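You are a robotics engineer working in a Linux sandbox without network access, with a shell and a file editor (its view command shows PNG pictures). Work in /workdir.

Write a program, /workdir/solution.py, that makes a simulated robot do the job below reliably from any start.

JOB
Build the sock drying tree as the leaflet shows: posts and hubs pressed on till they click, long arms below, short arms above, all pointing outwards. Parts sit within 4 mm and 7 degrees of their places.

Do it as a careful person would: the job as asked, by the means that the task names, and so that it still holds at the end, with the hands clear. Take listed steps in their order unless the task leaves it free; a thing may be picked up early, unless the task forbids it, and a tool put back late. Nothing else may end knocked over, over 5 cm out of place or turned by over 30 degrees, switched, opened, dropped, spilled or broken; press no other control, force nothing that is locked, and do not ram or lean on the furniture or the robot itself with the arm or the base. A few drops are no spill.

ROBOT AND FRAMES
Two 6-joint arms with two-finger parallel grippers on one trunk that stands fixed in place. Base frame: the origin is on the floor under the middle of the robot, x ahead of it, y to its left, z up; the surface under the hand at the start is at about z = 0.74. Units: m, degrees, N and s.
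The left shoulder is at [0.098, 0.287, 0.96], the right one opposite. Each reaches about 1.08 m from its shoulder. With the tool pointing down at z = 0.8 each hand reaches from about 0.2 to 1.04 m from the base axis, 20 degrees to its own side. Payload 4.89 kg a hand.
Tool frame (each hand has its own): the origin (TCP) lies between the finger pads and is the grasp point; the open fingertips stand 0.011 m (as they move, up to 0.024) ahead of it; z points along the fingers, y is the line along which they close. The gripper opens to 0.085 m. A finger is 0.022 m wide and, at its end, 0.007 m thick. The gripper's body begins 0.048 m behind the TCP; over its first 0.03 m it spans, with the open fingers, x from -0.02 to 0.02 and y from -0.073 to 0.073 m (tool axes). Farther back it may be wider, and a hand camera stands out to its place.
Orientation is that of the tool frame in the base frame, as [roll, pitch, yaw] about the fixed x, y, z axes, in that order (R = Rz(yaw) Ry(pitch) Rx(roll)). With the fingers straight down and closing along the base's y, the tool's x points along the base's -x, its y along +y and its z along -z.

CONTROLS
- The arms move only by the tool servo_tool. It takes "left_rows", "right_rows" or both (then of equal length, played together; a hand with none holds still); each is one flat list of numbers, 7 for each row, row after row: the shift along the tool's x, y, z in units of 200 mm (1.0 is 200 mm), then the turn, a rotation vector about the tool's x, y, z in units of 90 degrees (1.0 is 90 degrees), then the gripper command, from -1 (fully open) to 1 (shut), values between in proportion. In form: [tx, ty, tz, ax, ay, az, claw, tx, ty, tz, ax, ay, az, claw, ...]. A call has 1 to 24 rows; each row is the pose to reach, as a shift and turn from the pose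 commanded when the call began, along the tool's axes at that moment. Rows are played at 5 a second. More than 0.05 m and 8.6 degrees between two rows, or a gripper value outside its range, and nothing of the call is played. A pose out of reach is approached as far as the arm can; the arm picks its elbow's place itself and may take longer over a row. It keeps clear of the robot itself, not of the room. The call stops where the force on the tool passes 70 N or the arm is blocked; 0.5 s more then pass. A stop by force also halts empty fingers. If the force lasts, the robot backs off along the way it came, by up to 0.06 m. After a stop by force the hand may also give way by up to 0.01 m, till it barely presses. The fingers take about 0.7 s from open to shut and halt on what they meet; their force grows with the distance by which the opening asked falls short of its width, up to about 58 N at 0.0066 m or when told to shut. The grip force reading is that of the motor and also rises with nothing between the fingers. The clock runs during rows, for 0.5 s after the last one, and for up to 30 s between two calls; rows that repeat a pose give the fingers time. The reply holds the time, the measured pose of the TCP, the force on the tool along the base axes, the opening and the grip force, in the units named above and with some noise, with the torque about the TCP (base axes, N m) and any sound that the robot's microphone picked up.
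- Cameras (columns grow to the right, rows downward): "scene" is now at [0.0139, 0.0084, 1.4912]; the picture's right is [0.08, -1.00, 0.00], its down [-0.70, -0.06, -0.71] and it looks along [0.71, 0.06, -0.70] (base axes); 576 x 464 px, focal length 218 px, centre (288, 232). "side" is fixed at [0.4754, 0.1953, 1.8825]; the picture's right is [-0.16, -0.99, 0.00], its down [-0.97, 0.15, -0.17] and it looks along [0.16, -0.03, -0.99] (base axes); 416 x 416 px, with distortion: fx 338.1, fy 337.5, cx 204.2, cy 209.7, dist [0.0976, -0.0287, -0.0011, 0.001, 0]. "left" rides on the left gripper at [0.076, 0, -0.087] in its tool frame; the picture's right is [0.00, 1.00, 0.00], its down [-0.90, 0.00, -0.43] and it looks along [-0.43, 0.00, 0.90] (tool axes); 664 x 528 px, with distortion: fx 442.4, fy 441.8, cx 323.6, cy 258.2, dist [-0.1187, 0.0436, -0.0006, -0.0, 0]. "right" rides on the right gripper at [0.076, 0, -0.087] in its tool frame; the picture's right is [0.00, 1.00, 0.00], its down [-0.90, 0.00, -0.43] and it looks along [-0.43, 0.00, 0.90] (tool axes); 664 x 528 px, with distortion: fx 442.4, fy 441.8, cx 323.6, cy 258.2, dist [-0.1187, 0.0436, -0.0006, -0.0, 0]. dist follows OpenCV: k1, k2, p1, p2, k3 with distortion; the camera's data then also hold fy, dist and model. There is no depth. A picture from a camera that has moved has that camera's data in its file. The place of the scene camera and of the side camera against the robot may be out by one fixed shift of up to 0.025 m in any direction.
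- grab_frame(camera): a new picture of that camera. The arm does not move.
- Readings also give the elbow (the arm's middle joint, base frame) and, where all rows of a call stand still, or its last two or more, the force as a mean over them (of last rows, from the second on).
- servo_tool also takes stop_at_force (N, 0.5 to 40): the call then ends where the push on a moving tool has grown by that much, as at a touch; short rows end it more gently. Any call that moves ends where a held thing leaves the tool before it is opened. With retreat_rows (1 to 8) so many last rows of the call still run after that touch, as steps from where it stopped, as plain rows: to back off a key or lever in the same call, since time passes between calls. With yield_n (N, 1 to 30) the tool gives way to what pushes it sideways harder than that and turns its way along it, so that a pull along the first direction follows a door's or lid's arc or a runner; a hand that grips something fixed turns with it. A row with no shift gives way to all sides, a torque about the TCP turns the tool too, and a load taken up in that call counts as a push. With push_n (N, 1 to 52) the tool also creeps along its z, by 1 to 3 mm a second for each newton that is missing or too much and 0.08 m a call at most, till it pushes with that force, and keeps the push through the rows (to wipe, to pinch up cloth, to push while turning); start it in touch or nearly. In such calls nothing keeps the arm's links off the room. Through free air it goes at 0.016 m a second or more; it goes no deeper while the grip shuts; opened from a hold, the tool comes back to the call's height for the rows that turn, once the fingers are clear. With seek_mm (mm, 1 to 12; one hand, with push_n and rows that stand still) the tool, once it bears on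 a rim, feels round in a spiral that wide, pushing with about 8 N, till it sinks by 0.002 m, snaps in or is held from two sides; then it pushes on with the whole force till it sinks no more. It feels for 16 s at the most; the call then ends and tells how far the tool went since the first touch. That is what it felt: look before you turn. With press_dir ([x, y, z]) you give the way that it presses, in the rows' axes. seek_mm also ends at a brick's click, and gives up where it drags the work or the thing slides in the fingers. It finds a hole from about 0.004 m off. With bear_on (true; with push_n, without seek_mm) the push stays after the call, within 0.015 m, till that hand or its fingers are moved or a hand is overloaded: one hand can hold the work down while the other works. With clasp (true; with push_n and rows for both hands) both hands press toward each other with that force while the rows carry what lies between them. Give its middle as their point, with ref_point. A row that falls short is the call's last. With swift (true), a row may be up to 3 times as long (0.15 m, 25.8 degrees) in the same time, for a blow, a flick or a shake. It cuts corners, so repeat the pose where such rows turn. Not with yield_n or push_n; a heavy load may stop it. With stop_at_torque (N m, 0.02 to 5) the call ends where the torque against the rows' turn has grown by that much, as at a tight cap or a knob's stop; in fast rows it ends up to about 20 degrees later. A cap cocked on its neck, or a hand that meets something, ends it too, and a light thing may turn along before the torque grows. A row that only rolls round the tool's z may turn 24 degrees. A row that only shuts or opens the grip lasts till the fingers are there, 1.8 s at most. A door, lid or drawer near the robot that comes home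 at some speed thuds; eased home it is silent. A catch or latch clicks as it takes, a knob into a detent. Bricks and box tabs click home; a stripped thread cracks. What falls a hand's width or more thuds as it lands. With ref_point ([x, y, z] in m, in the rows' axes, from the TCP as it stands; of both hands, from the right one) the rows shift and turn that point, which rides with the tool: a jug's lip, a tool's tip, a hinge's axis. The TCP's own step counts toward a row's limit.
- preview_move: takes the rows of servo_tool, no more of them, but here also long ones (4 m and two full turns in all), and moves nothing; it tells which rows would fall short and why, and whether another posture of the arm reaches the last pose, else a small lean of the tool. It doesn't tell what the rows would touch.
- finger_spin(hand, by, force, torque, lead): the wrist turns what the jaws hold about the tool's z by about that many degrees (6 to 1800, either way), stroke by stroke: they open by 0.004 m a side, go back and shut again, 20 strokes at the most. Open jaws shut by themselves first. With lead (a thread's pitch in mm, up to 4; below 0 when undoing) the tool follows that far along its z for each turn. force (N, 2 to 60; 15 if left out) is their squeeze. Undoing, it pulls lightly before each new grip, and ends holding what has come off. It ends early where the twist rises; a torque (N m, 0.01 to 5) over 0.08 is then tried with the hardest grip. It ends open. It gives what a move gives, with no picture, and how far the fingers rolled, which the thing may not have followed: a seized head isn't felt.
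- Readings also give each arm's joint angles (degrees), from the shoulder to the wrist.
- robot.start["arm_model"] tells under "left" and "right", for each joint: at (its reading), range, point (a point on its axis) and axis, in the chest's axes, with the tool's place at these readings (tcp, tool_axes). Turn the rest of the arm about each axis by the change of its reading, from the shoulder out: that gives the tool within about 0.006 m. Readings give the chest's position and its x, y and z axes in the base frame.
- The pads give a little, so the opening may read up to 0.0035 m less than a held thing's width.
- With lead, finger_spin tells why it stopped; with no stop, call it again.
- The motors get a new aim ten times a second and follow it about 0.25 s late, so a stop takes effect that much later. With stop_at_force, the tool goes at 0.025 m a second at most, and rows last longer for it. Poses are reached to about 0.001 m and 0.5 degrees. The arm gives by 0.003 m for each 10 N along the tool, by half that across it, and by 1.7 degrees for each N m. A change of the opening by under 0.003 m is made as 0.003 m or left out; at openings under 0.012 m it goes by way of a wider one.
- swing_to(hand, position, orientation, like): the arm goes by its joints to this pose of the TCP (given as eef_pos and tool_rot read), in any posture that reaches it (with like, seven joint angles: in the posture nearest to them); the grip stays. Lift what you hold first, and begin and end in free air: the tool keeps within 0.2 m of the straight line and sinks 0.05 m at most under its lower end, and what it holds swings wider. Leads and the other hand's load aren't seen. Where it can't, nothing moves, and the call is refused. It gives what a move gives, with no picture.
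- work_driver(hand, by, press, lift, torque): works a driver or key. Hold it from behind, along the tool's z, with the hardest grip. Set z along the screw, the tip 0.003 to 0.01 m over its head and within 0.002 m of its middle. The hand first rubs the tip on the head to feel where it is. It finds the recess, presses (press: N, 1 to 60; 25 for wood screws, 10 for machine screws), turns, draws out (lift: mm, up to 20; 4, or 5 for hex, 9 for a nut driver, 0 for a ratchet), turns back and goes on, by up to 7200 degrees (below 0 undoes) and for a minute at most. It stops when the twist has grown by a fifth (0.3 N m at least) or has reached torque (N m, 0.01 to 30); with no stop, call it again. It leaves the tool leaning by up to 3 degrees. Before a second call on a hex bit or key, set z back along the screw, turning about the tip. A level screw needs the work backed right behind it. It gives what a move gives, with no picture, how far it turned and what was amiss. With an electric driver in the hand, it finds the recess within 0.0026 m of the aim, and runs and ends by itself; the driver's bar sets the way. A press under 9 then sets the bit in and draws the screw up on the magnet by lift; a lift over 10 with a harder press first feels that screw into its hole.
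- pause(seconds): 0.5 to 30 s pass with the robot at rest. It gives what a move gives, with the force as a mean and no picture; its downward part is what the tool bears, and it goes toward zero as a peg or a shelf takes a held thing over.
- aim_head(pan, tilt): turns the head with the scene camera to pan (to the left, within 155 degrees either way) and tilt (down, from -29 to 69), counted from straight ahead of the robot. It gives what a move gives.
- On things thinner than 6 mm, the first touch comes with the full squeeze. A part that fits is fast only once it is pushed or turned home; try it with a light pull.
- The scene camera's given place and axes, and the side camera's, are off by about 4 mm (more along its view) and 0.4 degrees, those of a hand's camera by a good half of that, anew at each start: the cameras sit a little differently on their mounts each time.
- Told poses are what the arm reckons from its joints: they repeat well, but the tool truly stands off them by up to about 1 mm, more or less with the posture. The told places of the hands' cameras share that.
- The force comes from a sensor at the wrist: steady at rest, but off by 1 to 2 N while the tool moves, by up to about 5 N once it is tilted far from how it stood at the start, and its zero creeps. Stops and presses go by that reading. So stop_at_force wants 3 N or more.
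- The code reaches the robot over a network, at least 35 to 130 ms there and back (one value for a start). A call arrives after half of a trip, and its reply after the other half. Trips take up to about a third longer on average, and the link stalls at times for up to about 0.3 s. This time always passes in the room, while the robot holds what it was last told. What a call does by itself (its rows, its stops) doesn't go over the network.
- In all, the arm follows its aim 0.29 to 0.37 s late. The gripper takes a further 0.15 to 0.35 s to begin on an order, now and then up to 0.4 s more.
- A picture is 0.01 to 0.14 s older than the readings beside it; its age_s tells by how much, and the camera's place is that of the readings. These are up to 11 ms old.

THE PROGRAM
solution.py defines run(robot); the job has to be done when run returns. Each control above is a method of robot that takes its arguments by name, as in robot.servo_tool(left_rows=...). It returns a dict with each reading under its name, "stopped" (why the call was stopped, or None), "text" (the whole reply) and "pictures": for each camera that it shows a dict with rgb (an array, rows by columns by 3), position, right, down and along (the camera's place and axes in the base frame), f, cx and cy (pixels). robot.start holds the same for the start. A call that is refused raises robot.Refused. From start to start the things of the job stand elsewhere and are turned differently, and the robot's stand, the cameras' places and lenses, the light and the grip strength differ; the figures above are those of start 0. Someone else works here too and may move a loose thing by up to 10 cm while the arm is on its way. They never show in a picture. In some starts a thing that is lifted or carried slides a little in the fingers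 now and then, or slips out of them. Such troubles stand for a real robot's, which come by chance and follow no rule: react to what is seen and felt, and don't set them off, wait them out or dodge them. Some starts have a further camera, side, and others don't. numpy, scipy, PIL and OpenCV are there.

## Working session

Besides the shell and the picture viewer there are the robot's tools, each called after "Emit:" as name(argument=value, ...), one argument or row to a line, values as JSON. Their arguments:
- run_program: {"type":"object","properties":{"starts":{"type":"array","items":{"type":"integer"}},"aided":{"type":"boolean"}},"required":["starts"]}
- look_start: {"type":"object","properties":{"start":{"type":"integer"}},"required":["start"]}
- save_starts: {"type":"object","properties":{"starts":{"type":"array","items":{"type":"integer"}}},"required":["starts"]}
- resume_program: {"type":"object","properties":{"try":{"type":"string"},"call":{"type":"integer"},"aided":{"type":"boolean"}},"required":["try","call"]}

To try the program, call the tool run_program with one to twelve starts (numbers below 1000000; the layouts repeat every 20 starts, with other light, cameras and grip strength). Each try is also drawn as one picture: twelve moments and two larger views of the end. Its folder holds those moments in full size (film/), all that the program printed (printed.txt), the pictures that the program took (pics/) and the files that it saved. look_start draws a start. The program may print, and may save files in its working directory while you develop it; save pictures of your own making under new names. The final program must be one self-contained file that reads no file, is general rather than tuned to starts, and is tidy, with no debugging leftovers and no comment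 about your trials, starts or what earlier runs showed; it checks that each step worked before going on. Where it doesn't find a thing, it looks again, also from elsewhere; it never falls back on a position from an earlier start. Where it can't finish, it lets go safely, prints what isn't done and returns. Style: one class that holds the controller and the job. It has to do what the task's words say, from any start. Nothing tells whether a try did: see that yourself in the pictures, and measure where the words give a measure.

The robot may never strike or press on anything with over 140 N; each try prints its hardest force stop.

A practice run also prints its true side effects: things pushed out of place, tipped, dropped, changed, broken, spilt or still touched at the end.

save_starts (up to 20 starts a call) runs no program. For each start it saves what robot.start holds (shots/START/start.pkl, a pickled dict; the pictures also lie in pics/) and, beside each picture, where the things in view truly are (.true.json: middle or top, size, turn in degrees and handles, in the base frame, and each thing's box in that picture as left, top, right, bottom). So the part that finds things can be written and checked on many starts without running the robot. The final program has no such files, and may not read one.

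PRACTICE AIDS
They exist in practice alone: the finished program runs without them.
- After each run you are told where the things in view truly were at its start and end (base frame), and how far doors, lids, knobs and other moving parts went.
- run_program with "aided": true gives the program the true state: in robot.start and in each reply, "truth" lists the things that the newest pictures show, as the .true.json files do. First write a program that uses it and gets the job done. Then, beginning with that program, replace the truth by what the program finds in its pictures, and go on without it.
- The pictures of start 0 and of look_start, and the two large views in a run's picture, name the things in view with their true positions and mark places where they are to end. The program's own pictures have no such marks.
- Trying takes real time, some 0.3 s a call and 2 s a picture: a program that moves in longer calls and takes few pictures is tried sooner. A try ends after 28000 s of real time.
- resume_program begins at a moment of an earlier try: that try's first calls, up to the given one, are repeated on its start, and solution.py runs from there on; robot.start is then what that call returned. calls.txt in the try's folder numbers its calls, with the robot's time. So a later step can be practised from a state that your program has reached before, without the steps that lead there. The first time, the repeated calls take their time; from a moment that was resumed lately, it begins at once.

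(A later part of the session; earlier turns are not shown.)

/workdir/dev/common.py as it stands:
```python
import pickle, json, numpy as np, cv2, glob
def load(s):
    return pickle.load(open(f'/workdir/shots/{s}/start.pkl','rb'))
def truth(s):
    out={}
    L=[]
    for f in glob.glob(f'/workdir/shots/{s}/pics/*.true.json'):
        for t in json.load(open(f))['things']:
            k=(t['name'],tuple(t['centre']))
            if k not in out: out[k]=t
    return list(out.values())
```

View /workdir/view/mid.png

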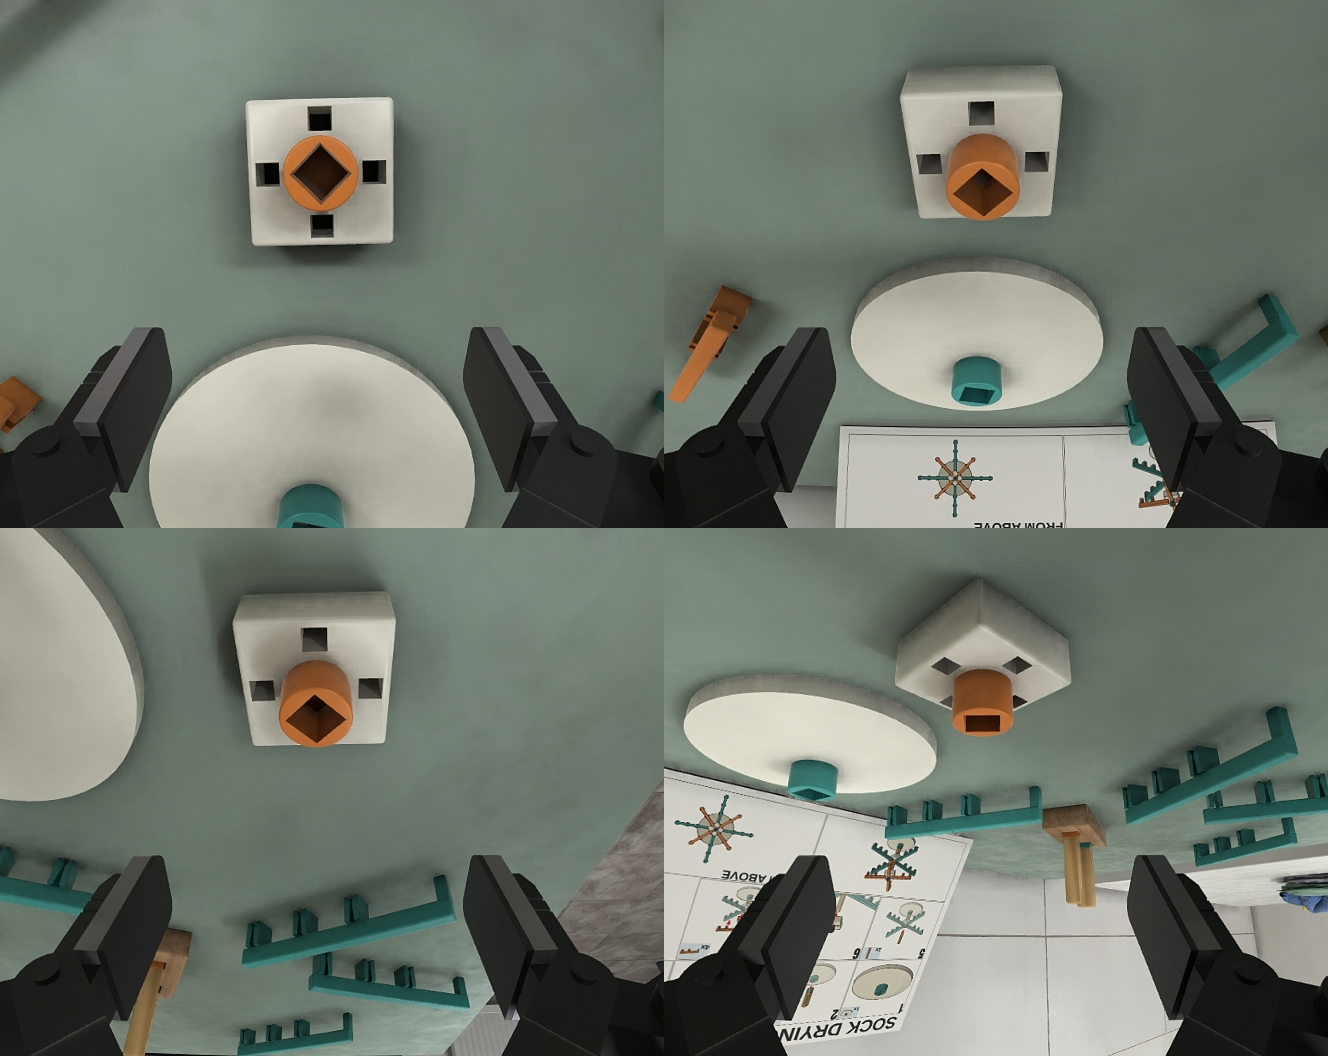

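View /workdir/view/knob.png

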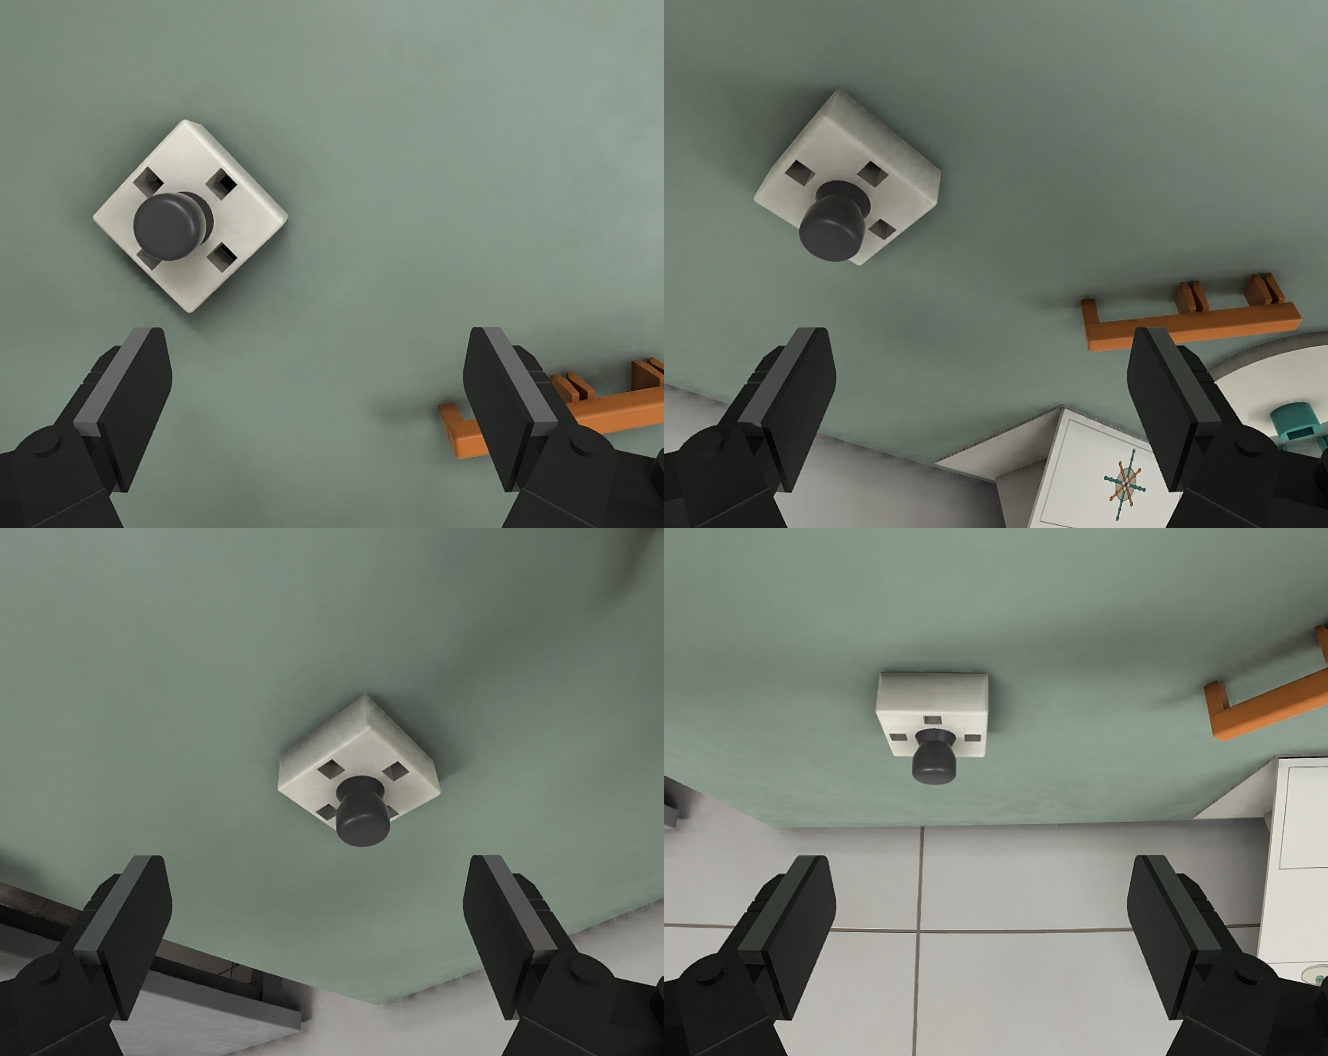

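View /workdir/view/foot.png

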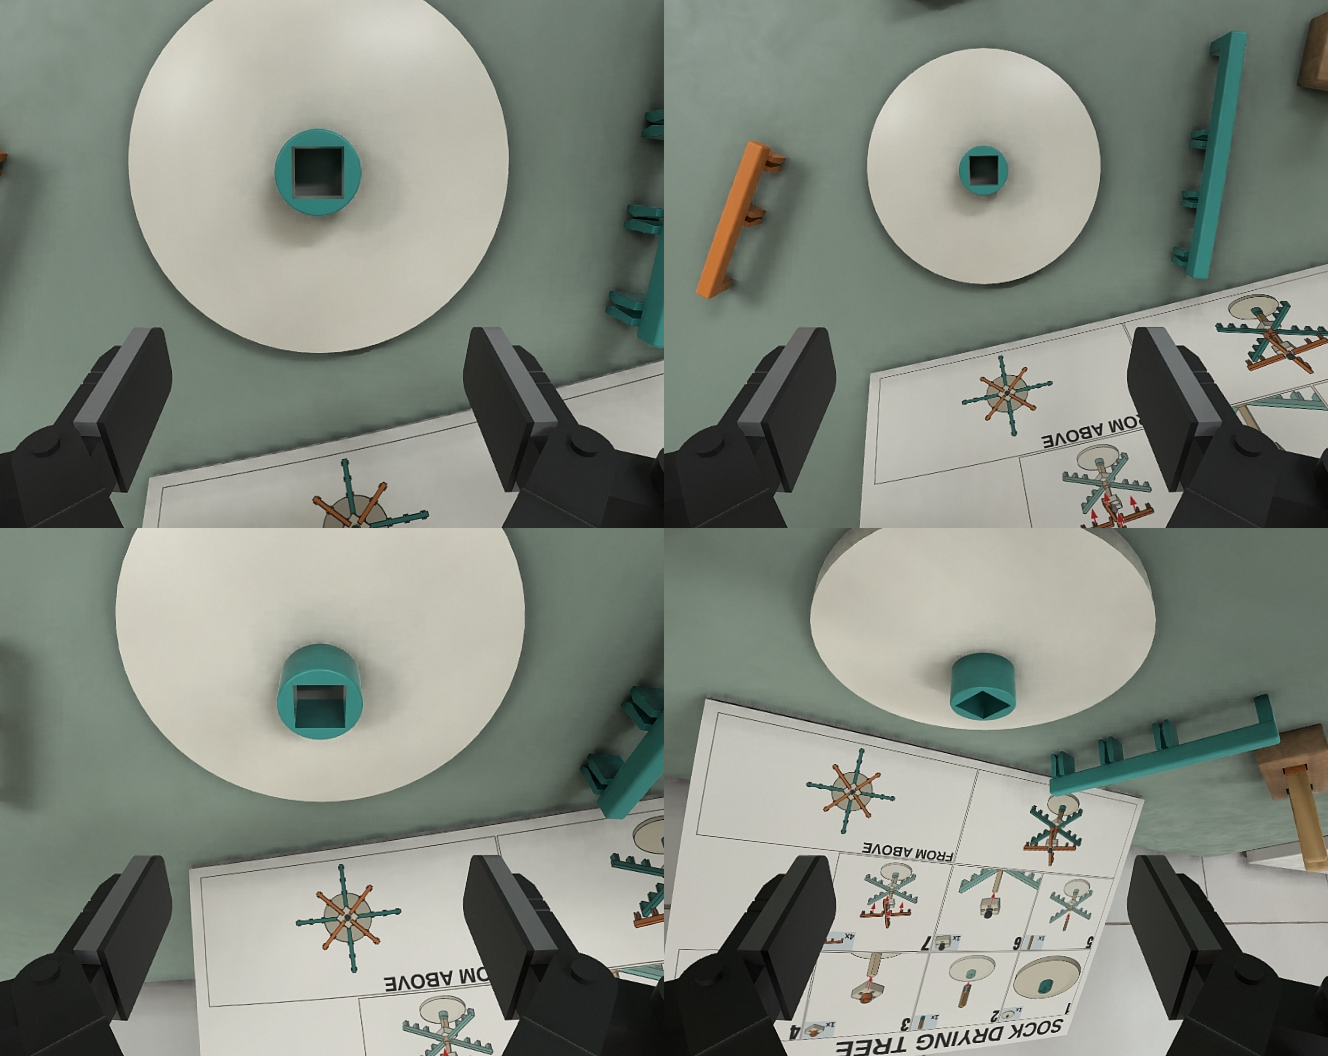

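View /workdir/view/short.png

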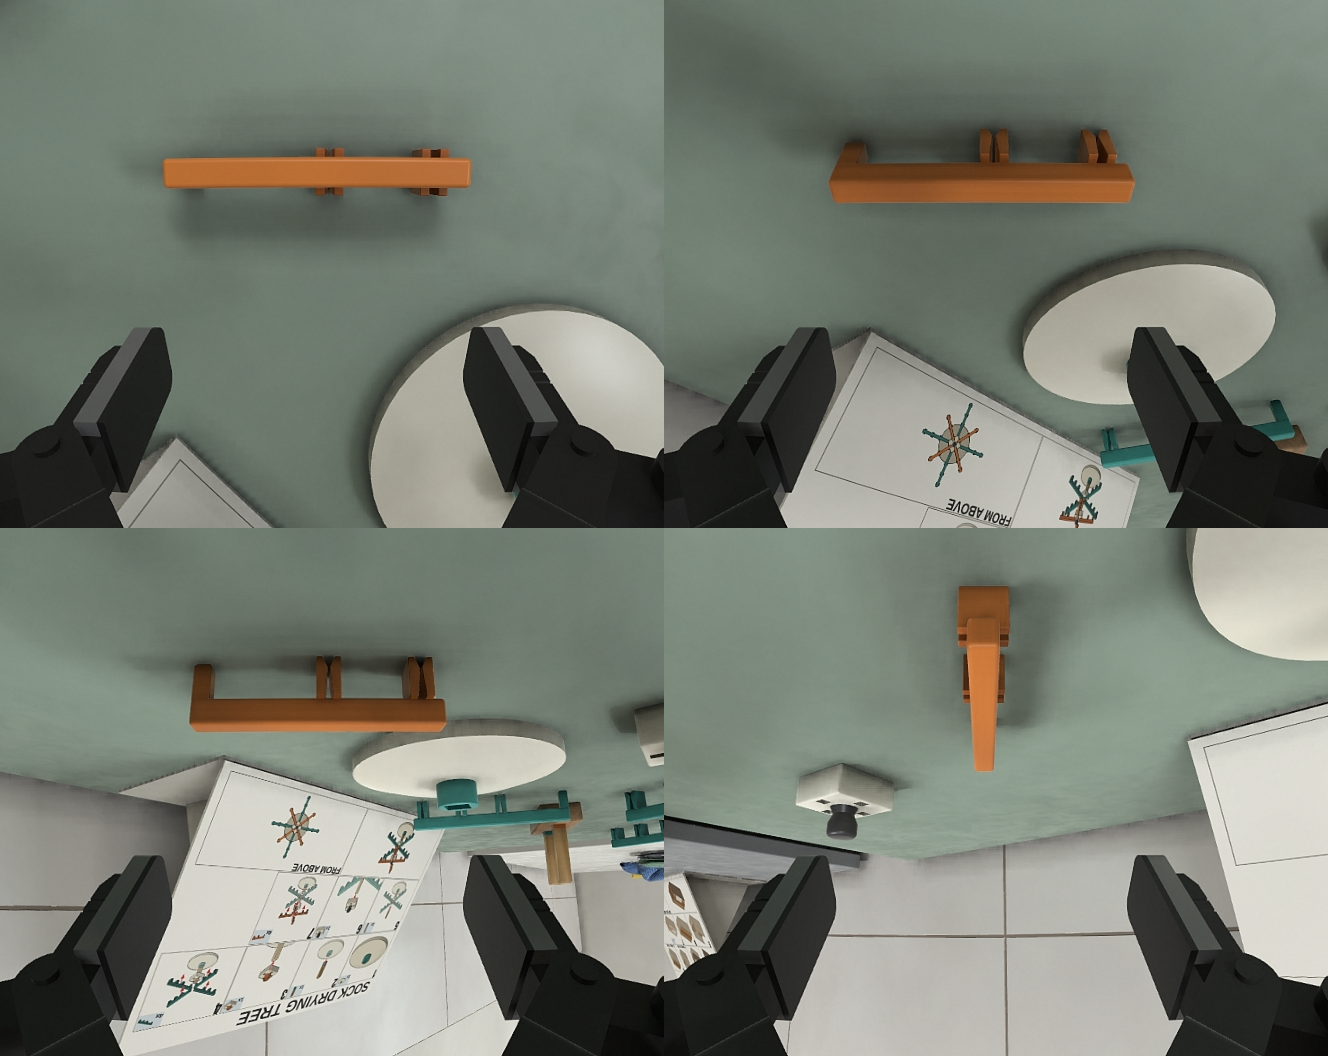

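View /workdir/view/long.png

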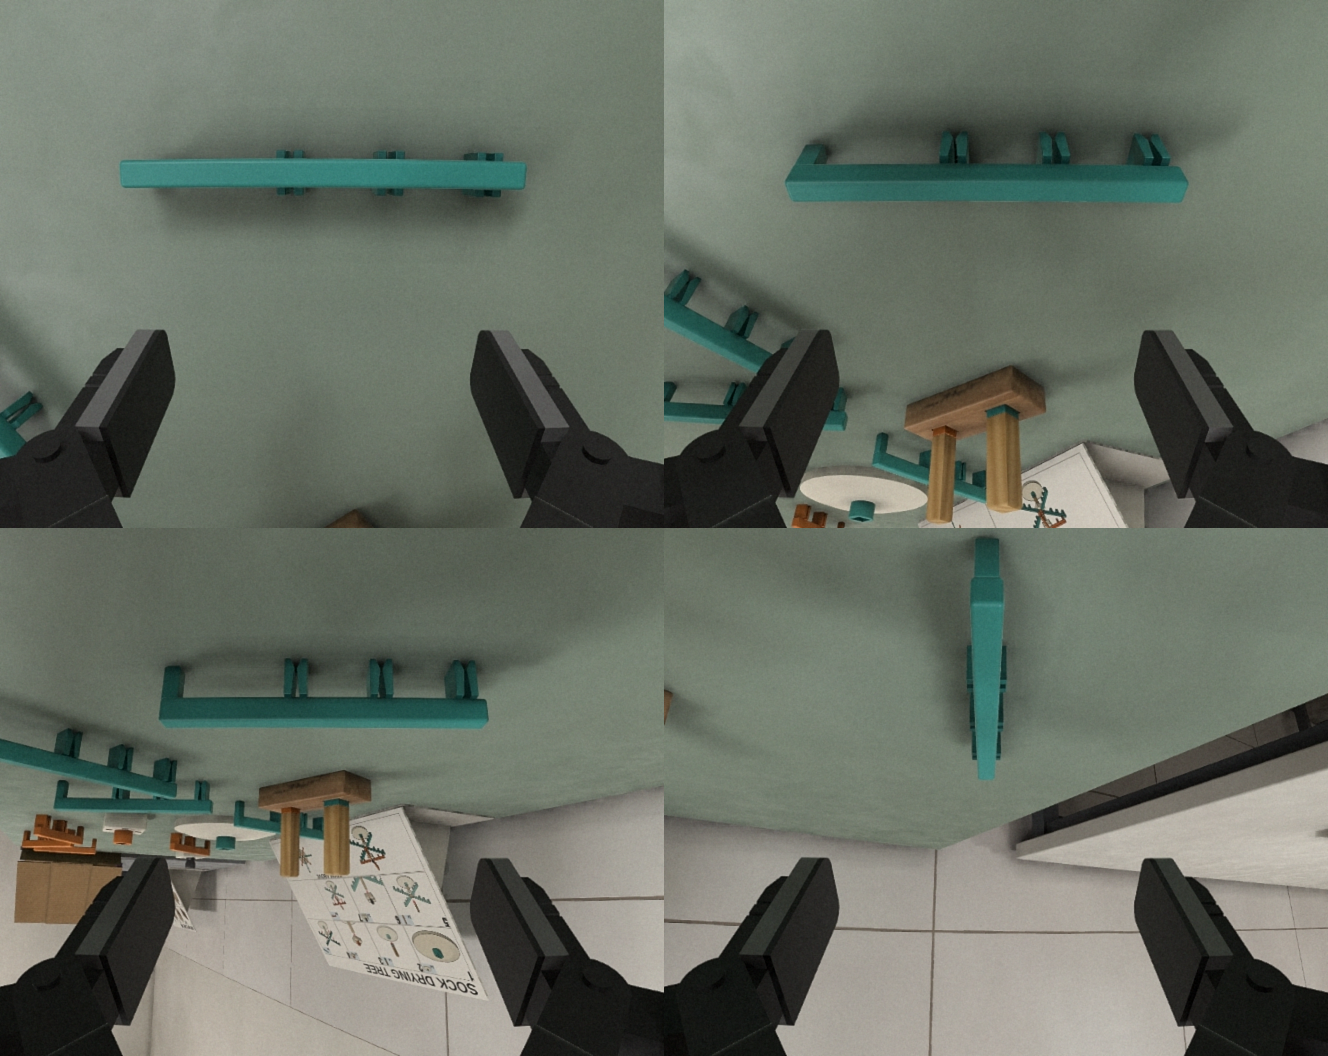

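View /workdir/view/post.png

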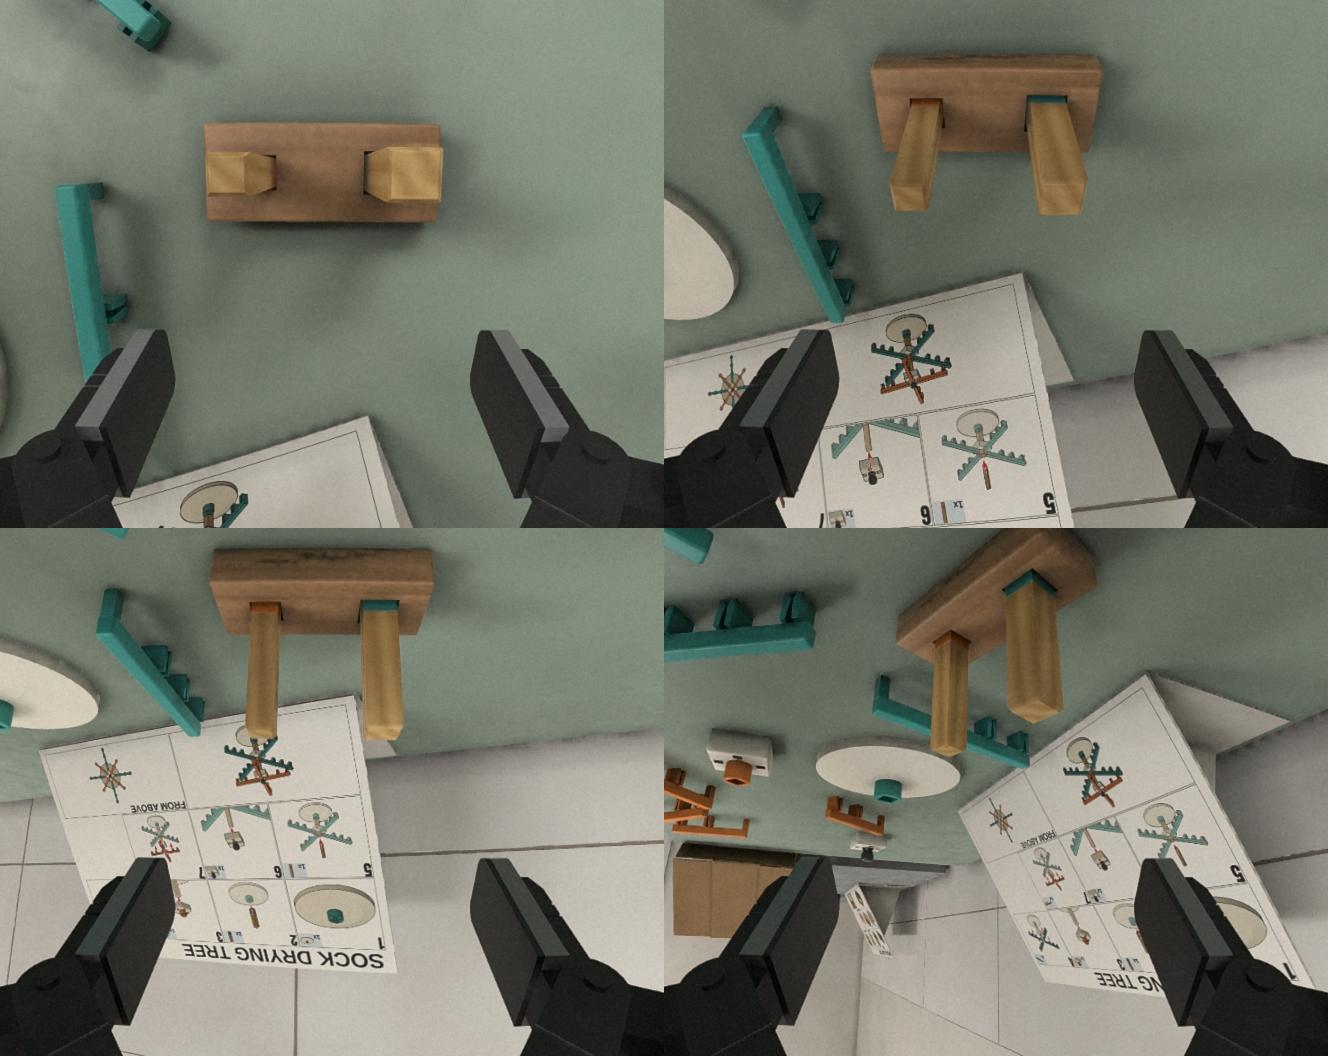

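```bash
cd /workdir; cat > dev/zoom.py <<'E'
import cv2,numpy as np,sys
def crop(path,x0,y0,x1,y1,k):
    im=cv2.imread(path)[y0:y1,x0:x1]
    return cv2.resize(im,None,fx=k,fy=k,interpolation=cv2.INTER_CUBIC)
def tile(ims,n):
    h=max(i.shape[0] for i in ims); w=max(i.shape[1] for i in ims)
    ims=[cv2.copyMakeBorder(i,0,h-i.shape[0],0,w-i.shape[1],0) for i in ims]
    while len(ims)%n: ims.append(np.zeros_like(ims[0]))
    return np.vstack([np.hstack(ims[i:i+n]) for i in range(0,len(ims),n)])
E
python3 -c "
import sys; sys.path.insert(0,'dev')
from zoom import *
d='runs/003_start2/'
ims=[crop(d+'mid_0.png',235,88,405,258,4),crop(d+'foot_2.png',260,105,380,225,5.6),crop(d+'short_2.png',180,110,350,220,4),crop(d+'post_1.png',210,80,440,230,3)]
cv2.imwrite('view/a.png',tile(ims,2))
"
```

```text
(no output)
```

View /workdir/view/a.png

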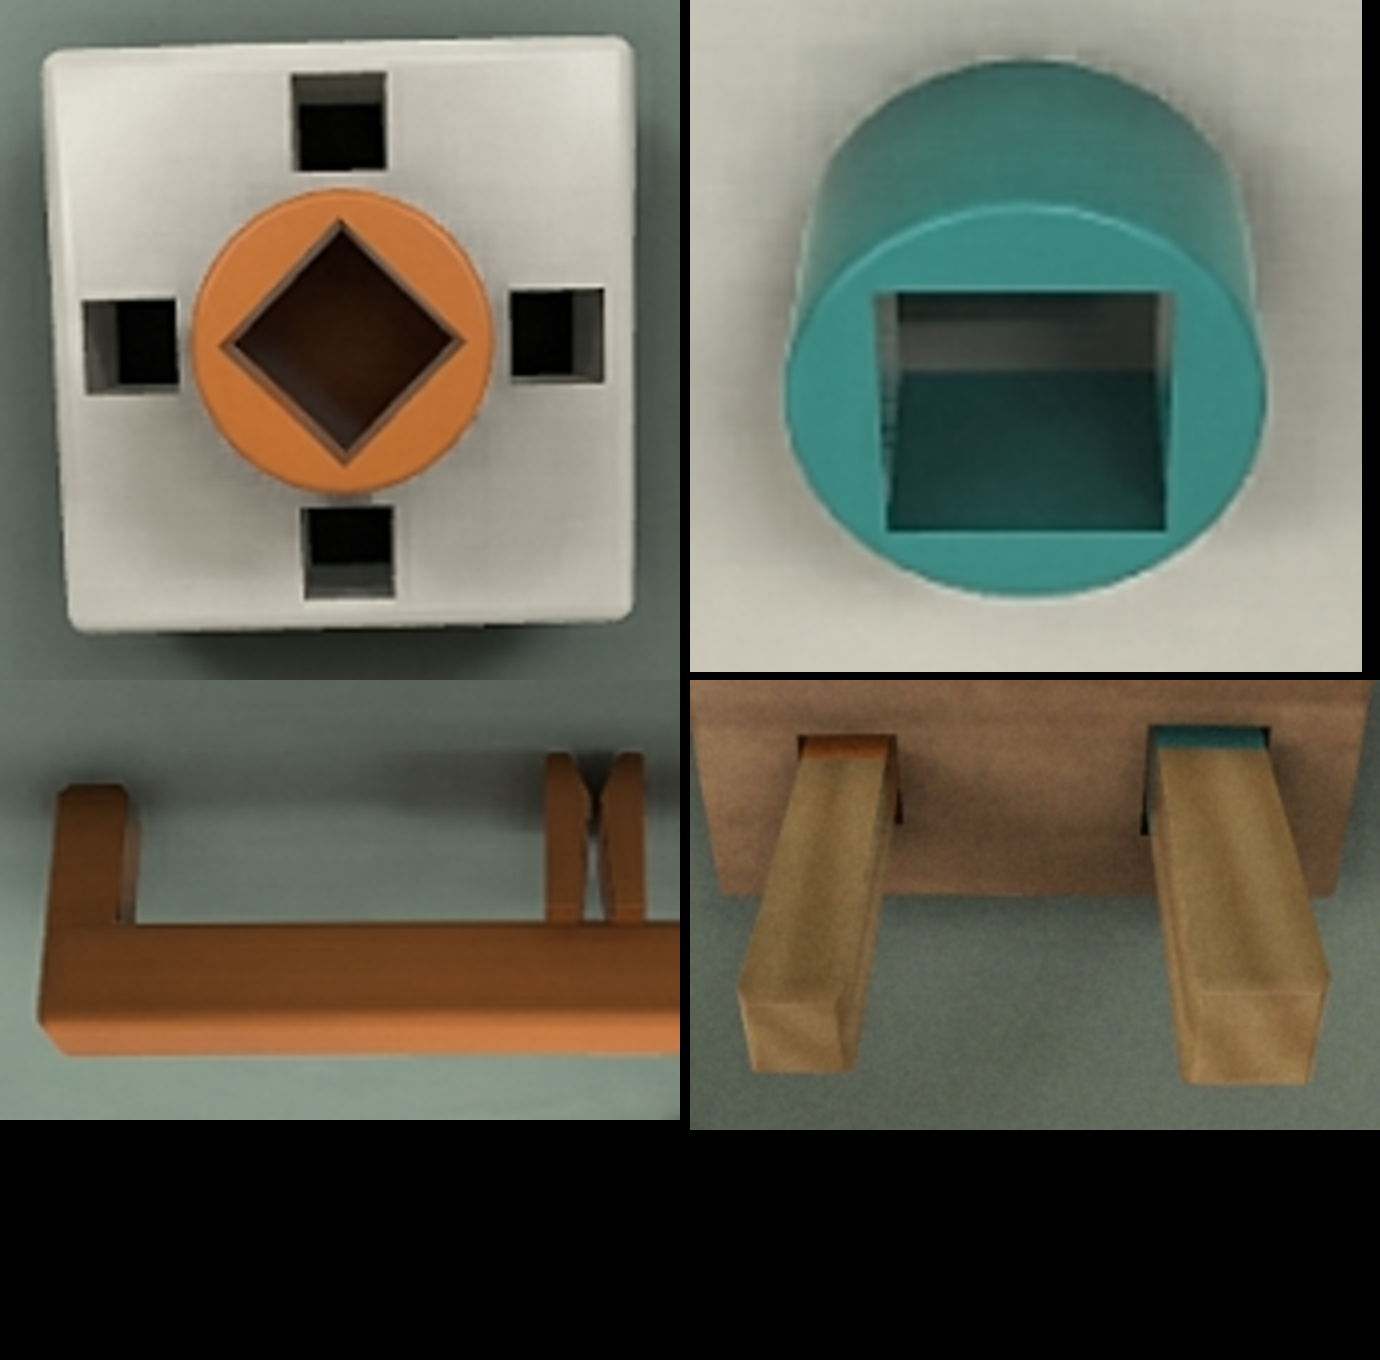

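```bash
cd /workdir; cat > dev/meas.py <<'E'
import numpy as np, cv2, pickle
from scipy.spatial.transform import Rotation as Rot
from scipy.optimize import least_squares
from scipy.ndimage import map_coordinates, gaussian_filter
def Rz(d): return Rot.from_euler('z', d, degrees=True).as_matrix()
def rpy(r): return Rot.from_euler('xyz', r, degrees=True).as_matrix()
class V:
    def __init__(s,path,h):
        r=pickle.load(open(path,'rb')); p=r['pictures'][h]; s.p=p; s.r=r
        s.rgb=p['rgb']; s.c0=np.array(p['position']); s.R0=Rot.from_matrix(np.array([p['right'],p['down'],p['along']]).T).as_matrix()
        s.tp=np.array(r[h+'_eef_pos']); s.tR=rpy(r[h+'_tool_rot'])
        s.set(np.zeros(6)); s.f=np.log(gaussian_filter(s.rgb.astype(float),(0.6,0.6,0))+10); s.lin=gaussian_filter(s.rgb.astype(float),(0.6,0.6,0))
    def set(s,m):
        s.c=s.c0+s.R0@m[:3]; s.R=s.R0@Rot.from_rotvec(m[3:6]).as_matrix(); s.k=m[6:9] if len(m)>6 else np.zeros(3)
    def proj(s,P):
        q=(np.atleast_2d(P)-s.c)@s.R; x=q[:,0]/q[:,2]; y=q[:,1]/q[:,2]; p=s.p
        k1,k2,p1,p2,k3=p.get('dist',np.zeros(5)); r2=x*x+y*y; g=1+k1*r2+k2*r2*r2+k3*r2**3
        xd=x*g+2*p1*x*y+p2*(r2+2*x*x); yd=y*g+p1*(r2+2*y*y)+2*p2*x*y
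        return np.c_[p['f']*(1+s.k[0])*xd+p['cx']+s.k[1],p.get('fy',p['f'])*(1+s.k[0])*yd+p['cy']+s.k[2]]
    def ray(s,uv):
        p=s.p; K=np.array([[p['f'],0,p['cx']],[0,p.get('fy',p['f']),p['cy']],[0,0,1]])
        n=cv2.undistortPoints(np.array(uv,float).reshape(-1,1,2),K,np.array(p.get('dist',np.zeros(5)),float)).reshape(-1,2)
        return np.c_[n,np.ones(len(n))]@s.R.T
    def onz(s,uv,z):
        d=s.ray(uv); return s.c+d*((z-s.c[2])/d[:,2])[:,None]
    def onplane(s,uv,p0,n):
        d=s.ray(uv); return s.c+d*(((p0-s.c)@n)/(d@n))[:,None]
def seg(a,b,n=8,m=0.15):
    a=np.array(a,float); b=np.array(b,float); t=np.linspace(m,1-m,n)[:,None]
    return a+(b-a)*t, np.tile((b-a)/np.linalg.norm(b-a),(n,1))
def square(c,h,yaw=0,n=6):
    C=[np.array(c)+Rz(yaw)@np.array([x*h,y*h,0]) for x,y in((1,1),(-1,1),(-1,-1),(1,-1))]
    S=[seg(C[i],C[(i+1)%4],n) for i in range(4)]
    return np.vstack([s[0] for s in S]),np.vstack([s[1] for s in S])
def circle(c,r,n=40):
    a=np.linspace(0,2*np.pi,n,endpoint=False)
    return np.array(c)+r*np.c_[np.cos(a),np.sin(a),0*a],np.c_[-np.sin(a),np.cos(a),0*a]
def search(v,P,T,rng):
    uv=v.proj(P); t=v.proj(P+1e-4*T)-uv; t/=np.linalg.norm(t,axis=1)[:,None]; n=np.c_[t[:,1],-t[:,0]]
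    o=np.arange(-rng,rng+.01,.25); Q=uv[:,None]+o[None,:,None]*n[:,None]
    prof=np.stack([map_coordinates(v.lin[:,:,c],[Q[...,1],Q[...,0]],order=3,mode='nearest') for c in range(3)],-1)
    g=np.linalg.norm(np.gradient(prof,axis=1),axis=2); k=g.argmax(1)
    ok=(k>0)&(k<len(o)-1)&(g.max(1)>2.0); k=np.clip(k,1,len(o)-2); i=np.arange(len(k))
    d=(g[i,k-1]-g[i,k+1])/(2*(g[i,k-1]-2*g[i,k]+g[i,k+1])-1e-9)
    return uv+n*(o[k]+.25*np.clip(d,-1,1))[:,None],n,ok
def draw(v,PT,box=None,k=4):
    im=cv2.resize(v.rgb[:,:,::-1],None,fx=k,fy=k,interpolation=cv2.INTER_CUBIC).copy()
    uv=v.proj(PT)
    for u in uv: cv2.circle(im,tuple(np.round((u+.5)*k-.5).astype(int)),1,(255,0,255),-1)
    lo=np.clip((uv.min(0)-12)*k,0,None).astype(int); hi=((uv.max(0)+12)*k).astype(int)
    return im[lo[1]:hi[1],lo[0]:hi[0]]
E
cat > dev/m1.py <<'E'
import sys; sys.path.insert(0,'dev')
from meas import *; from zoom import tile
d='runs/003_start2/'
names=['mid_0','mid_1','mid_2','mid_3','foot_0','foot_1','foot_2','foot_3']
Vs={n:V(d+n+'.pkl','right') for n in names}
v=Vs['mid_0']
print(v.tR.T@(v.c0-v.tp), v.tR.T@v.R0)
print(v.onz([[235+291/4,88+73/4],[235+386/4,88+73/4],[235+386/4,88+170/4],[235+305/4,88+598/4],[235+45/4,88+340/4],[235+635/4,88+340/4]],0.764))
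print(v.onz([[235+340/4,88+217/4],[235+465/4,88+340/4],[235+345/4,88+466/4],[235+220/4,88+346/4],[235+192/4,88+346/4],[235+493/4,88+346/4]],0.786))
v=Vs['foot_0']
print(v.onz([[292,147],[344,147],[343,198],[293,198],[275,172],[361,172]],0.782))
print(v.onz([[128,160],[509,160]],0.756))
E
python3 dev/m1.py
```

```text
Traceback (most recent call last):
  File "/workdir/dev/m1.py", line 5, in <module>
    Vs={n:V(d+n+'.pkl','right') for n in names}
          ~^^^^^^^^^^^^^^^^^^^^
  File "/workdir/dev/meas.py", line 11, in __init__
    s.tp=np.array(r[h+'_eef_pos']); s.tR=rpy(r[h+'_tool_rot'])
                  ~^^^^^^^^^^^^^^
KeyError: 'right_eef_pos'
```

```bash
cd /workdir; python3 -c "
import pickle
r=pickle.load(open('runs/003_start2/mid_0.pkl','rb'))
print(r.keys()); print(r['text']); print({k:v for k,v in r['pictures']['right'].items() if k!='rgb'})
"; cat runs/003_start2/pics/005_right.json; ls runs/003_start2/pics | head -20; ls -la runs/003_start2/ | head
```

```text
dict_keys(['stopped', 'text', 'taken', 'truth', 'pictures'])
taken
{'position': array([ 0.56  , -0.0786,  0.9448]), 'right': array([ 3.0e-04,  1.0e+00, -2.7e-03]), 'down': array([9.798e-01, 3.000e-04, 2.000e-01]), 'along': array([ 0.2   , -0.0026, -0.9798]), 'f': 442.4, 'cx': 323.6, 'cy': 258.2, 'fy': 441.8, 'dist': array([-0.1187,  0.0436, -0.0006, -0.    ,  0.    ]), 'model': 'radial', 'age_s': 0.04}
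000_left.json
000_left.png
000_right.json
000_right.png
000_scene.json
000_scene.png
000_side.json
000_side.png
006_right.json
006_right.png
011_right.json
011_right.png
016_right.json
016_right.png
020_right.json
020_right.png
025_right.json
025_right.png
030_right.json
030_right.png
total 35460
drwxr-xr-x 4 agent agent    4096 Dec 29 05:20 .
drwxr-xr-x 4 agent agent    4096 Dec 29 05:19 ..
-rw-r--r-- 1 agent agent    2057 Jan  1  1970 calls.txt
drwxr-xr-x 2 agent agent    4096 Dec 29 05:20 film
-rw-r--r-- 1 agent agent 1196787 Jan  1  1970 film.png
-rw-r--r-- 1 agent agent 1054359 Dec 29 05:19 foot_0.pkl
-rw-r--r-- 1 agent agent  358356 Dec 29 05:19 foot_0.png
-rw-r--r-- 1 agent agent 1054359 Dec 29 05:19 foot_1.pkl
-rw-r--r-- 1 agent agent  401721 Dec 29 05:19 foot_1.pngcat: runs/003_start2/pics/005_right.json: No such file or directory
```

```bash
cd /workdir; sed -i "s/^        s.tp=np.array.*$//" dev/meas.py; sed -i "s/^print(v.tR.*$//" dev/m1.py; python3 dev/m1.py; python3 -c "
import sys; sys.path.insert(0,'dev')
from common import *; from meas import rpy
np.set_printoptions(precision=4,suppress=True,linewidth=200)
for s in range(0,20,2):
    d=load(s)
    for h in ('left','right'):
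        p=d['pictures'][h]; R=rpy(d[h+'_tool_rot'])
        print(s,h,R.T@(p['position']-d[h+'_eef_pos']),R.T@p['along'],R.T@p['right'],p['f'],p.get('fy'),p['cx'],p['cy'],p['rgb'].shape,p.get('dist'),p.get('model'))
for s in range(0,20):
    d=load(s); p=d['pictures']['scene']; q=d['pictures']['side']; print(s,p['position'],p['f'],p['rgb'].shape,p.get('dist'),'|',q['position'],q['f'],q['rgb'].shape,q.get('model'), d['arm_model']['left']['point'][0])
"
```

```text
[[ 0.5356153  -0.08533048  0.764     ]
 [ 0.53562739 -0.07595546  0.764     ]
 [ 0.54504767 -0.0759363   0.764     ]
 [ 0.58816353 -0.0841916   0.764     ]
 [ 0.56169947 -0.1103689   0.764     ]
 [ 0.56173459 -0.05074622  0.764     ]]
[[ 0.55090802 -0.08028019  0.786     ]
 [ 0.561592   -0.06923384  0.786     ]
 [ 0.57276601 -0.07986619  0.786     ]
 [ 0.56210744 -0.09092933  0.786     ]
 [ 0.56209801 -0.09341496  0.786     ]
 [ 0.56211172 -0.06674695  0.786     ]]
[[ 0.71457508 -0.09243206  0.782     ]
 [ 0.71929874 -0.07369898  0.782     ]
 [ 0.73761566 -0.0785545   0.782     ]
 [ 0.73299475 -0.09689208  0.782     ]
 [ 0.72190803 -0.10095915  0.782     ]
 [ 0.7297888  -0.06969582  0.782     ]]
[[ 0.69978799 -0.16524474  0.756     ]
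 [ 0.74070678 -0.00287587  0.756     ]]
0 left [ 0.076   0.0002 -0.0873] [-0.4303  0.0009  0.9028] [-0.0004  1.     -0.0011] 442.4 441.8 323.6 258.2 (528, 664, 3) [-0.1187  0.0436 -0.0006 -0.      0.    ] radial
0 right [ 0.0756 -0.0002 -0.087 ] [-0.4301  0.      0.9028] [0.0002 1.     0.0001] 442.4 441.8 323.6 258.2 (528, 664, 3) [-0.1187  0.0436 -0.0006 -0.      0.    ] radial
2 left [ 0.0755  0.0003 -0.0875] [-0.4307 -0.0015  0.9025] [-0.0023  1.      0.0006] 442.4 441.8 323.6 258.2 (528, 664, 3) [-0.1187  0.0436 -0.0006 -0.      0.    ] radial
2 right [ 0.0764 -0.0003 -0.0872] [-0.4301 -0.0018  0.9028] [-0.0022  1.      0.001 ] 442.4 441.8 323.6 258.2 (528, 664, 3) [-0.1187  0.0436 -0.0006 -0.      0.    ] radial
4 left [ 0.0753  0.0002 -0.087 ] [-0.4304  0.0002  0.9026] [0.0009 1.     0.0002] 442.4 441.8 323.6 258.2 (528, 664, 3) [-0.1187  0.0436 -0.0006 -0.      0.    ] radial
4 right [ 0.0763 -0.     -0.0871] [-0.4311  0.0007  0.9023] [ 0.0011  1.     -0.0002] 442.4 441.8 323.6 258.2 (528, 664, 3) [-0.1187  0.0436 -0.0006 -0.      0.    ] radial
6 left [ 0.0755 -0.0002 -0.0873] [-0.4305 -0.0013  0.9026] [-0.0009  1.      0.001 ] 442.4 441.8 323.6 258.2 (528, 664, 3) [-0.1187  0.0436 -0.0006 -0.      0.    ] radial
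6 right [ 0.0758  0.0005 -0.0873] [-0.4298 -0.001   0.9029] [-0.0012  1.      0.0005] 442.4 441.8 323.6 258.2 (528, 664, 3) [-0.1187  0.0436 -0.0006 -0.      0.    ] radial
8 left [ 0.076  -0.0004 -0.0872] [-0.4287 -0.0002  0.9035] [0.0001 1.     0.0002] 442.4 441.8 323.6 258.2 (528, 664, 3) [-0.1187  0.0436 -0.0006 -0.      0.    ] radial
8 right [ 0.0752  0.0005 -0.087 ] [-0.4288  0.0003  0.9035] [ 0.0005  1.     -0.0001] 442.4 441.8 323.6 258.2 (528, 664, 3) [-0.1187  0.0436 -0.0006 -0.      0.    ] radial
10 left [ 0.0758 -0.0004 -0.0871] [-0.4302  0.0006  0.9028] [ 0.      1.     -0.0006] 442.4 441.8 323.6 258.2 (528, 664, 3) [-0.1187  0.0436 -0.0006 -0.      0.    ] radial
10 right [ 0.0758  0.0007 -0.0873] [-0.4299  0.0005  0.903 ] [-0.0006  1.     -0.0009] 442.4 441.8 323.6 258.2 (528, 664, 3) [-0.1187  0.0436 -0.0006 -0.      0.    ] radial
12 left [ 0.0752 -0.     -0.0871] [-0.4299  0.0015  0.9029] [ 0.0016  1.     -0.0009] 442.4 441.8 323.6 258.2 (528, 664, 3) [-0.1187  0.0436 -0.0006 -0.      0.    ] radial
12 right [ 0.0764  0.0004 -0.0871] [-0.4313  0.0008  0.9021] [ 0.0004  1.     -0.0008] 442.4 441.8 323.6 258.2 (528, 664, 3) [-0.1187  0.0436 -0.0006 -0.      0.    ] radial
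14 left [ 0.0751  0.0004 -0.0873] [-0.4281 -0.0014  0.9037] [-0.0009  1.      0.0012] 442.4 441.8 323.6 258.2 (528, 664, 3) [-0.1187  0.0436 -0.0006 -0.      0.    ] radial
14 right [ 0.0764 -0.0003 -0.0869] [-0.4282 -0.0014  0.9036] [-0.0007  1.      0.0012] 442.4 441.8 323.6 258.2 (528, 664, 3) [-0.1187  0.0436 -0.0006 -0.      0.    ] radial
16 left [ 0.0759  0.0003 -0.0873] [-0.4296  0.0003  0.9031] [-0.0003  1.     -0.0005] 442.4 441.8 323.6 258.2 (528, 664, 3) [-0.1187  0.0436 -0.0006 -0.      0.    ] radial
16 right [ 0.0751 -0.0006 -0.0874] [-0.4297  0.0005  0.9029] [ 0.      1.     -0.0005] 442.4 441.8 323.6 258.2 (528, 664, 3) [-0.1187  0.0436 -0.0006 -0.      0.    ] radial
18 left [ 0.0754  0.0002 -0.0875] [-0.4307 -0.0005  0.9024] [-0.0002  1.      0.0005] 442.4 441.8 323.6 258.2 (528, 664, 3) [-0.1187  0.0436 -0.0006 -0.      0.    ] radial
18 right [ 0.0764 -0.0004 -0.0873] [-0.4303  0.0004  0.9027] [-0.001   1.     -0.0009] 442.4 441.8 323.6 258.2 (528, 664, 3) [-0.1187  0.0436 -0.0006 -0.      0.    ] radial
0 [0.0139 0.0084 1.4912] 217.8 (464, 576, 3) None | [0.4754 0.1953 1.8825] 338.1 (416, 416, 3) radial [0.06, 0.42, 0.0]
1 [0.0079 0.0093 1.4826] 218.6 (464, 576, 3) None | [0.4059 0.1709 1.8471] 285.7 (416, 416, 3) radial [0.06, 0.42, 0.0]
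2 [0.006  0.0001 1.4797] 265.7 (464, 576, 3) None | [0.2179 0.2175 1.8437] 412.2 (416, 416, 3) radial [0.06, 0.42, 0.0]
3 [0.0074 0.0079 1.4818] 218.1 (464, 576, 3) None | [0.361  0.3441 1.862 ] 330.6 (416, 416, 3) radial [0.06, 0.42, 0.0]
4 [0.0067 0.0102 1.4813] 280.0 (464, 576, 3) None | [0.2849 0.0926 1.8561] 295.6 (416, 416, 3) radial [0.06, 0.42, 0.0]
5 [0.0128 0.0036 1.4889] 256.5 (464, 576, 3) None | [ 0.4128 -0.2005  1.8324] 337.0 (416, 416, 3) radial [0.06, 0.42, 0.0]
6 [ 0.0128 -0.0054  1.489 ] 248.1 (464, 576, 3) None | [ 0.5208 -0.342   1.874 ] 401.3 (416, 416, 3) radial [0.06, 0.42, 0.0]
7 [0.0099 0.0047 1.4849] 223.5 (464, 576, 3) None | [0.6992 0.0387 1.874 ] 376.5 (416, 416, 3) radial [0.06, 0.42, 0.0]
8 [0.0152 0.0014 1.4926] 221.4 (464, 576, 3) None | [ 0.7442 -0.2383  1.9556] 324.5 (416, 416, 3) radial [0.06, 0.42, 0.0]
9 [ 0.0049 -0.0169  1.4803] 231.3 (464, 576, 3) None | [ 0.8225 -0.468   1.8227] 362.3 (416, 416, 3) radial [0.06, 0.42, 0.0]
10 [ 0.0022 -0.0014  1.4753] 215.3 (464, 576, 3) None | [ 0.2073 -0.076   1.875 ] 333.1 (416, 416, 3) radial [0.06, 0.42, 0.0]
11 [ 0.0085 -0.0046  1.4829] 228.1 (464, 576, 3) None | [ 0.7074 -0.1594  1.8429] 322.8 (416, 416, 3) radial [0.06, 0.42, 0.0]
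12 [0.0119 0.018  1.4901] 224.5 (464, 576, 3) None | [ 0.5057 -0.0527  1.8397] 399.3 (416, 416, 3) radial [0.06, 0.42, 0.0]
13 [0.0151 0.0242 1.4973] 216.2 (464, 576, 3) None | [0.4984 0.0682 1.9068] 319.9 (416, 416, 3) radial [0.06, 0.42, 0.0]
14 [0.0056 0.0156 1.4808] 286.5 (464, 576, 3) None | [ 0.4592 -0.0826  1.7959] 456.9 (416, 416, 3) radial [0.06, 0.42, 0.0]
15 [0.0122 0.008  1.4885] 229.9 (464, 576, 3) None | [ 0.7417 -0.1522  1.9139] 345.9 (416, 416, 3) radial [0.06, 0.42, 0.0]
16 [ 0.0164 -0.0033  1.4948] 298.7 (464, 576, 3) None | [0.6875 0.0914 1.9079] 356.8 (416, 416, 3) radial [0.06, 0.42, 0.0]
17 [0.0098 0.0092 1.4852] 271.7 (464, 576, 3) None | [ 0.2941 -0.0934  1.7859] 383.1 (416, 416, 3) radial [0.06, 0.42, 0.0]
18 [0.0069 0.0012 1.4808] 295.6 (464, 576, 3) None | [0.2258 0.0581 1.832 ] 355.2 (416, 416, 3) radial [0.06, 0.42, 0.0]
19 [ 0.02   -0.0128  1.5026] 276.8 (464, 576, 3) None | [ 0.4332 -0.2428  1.8756] 390.9 (416, 416, 3) radial [0.06, 0.42, 0.0]
```

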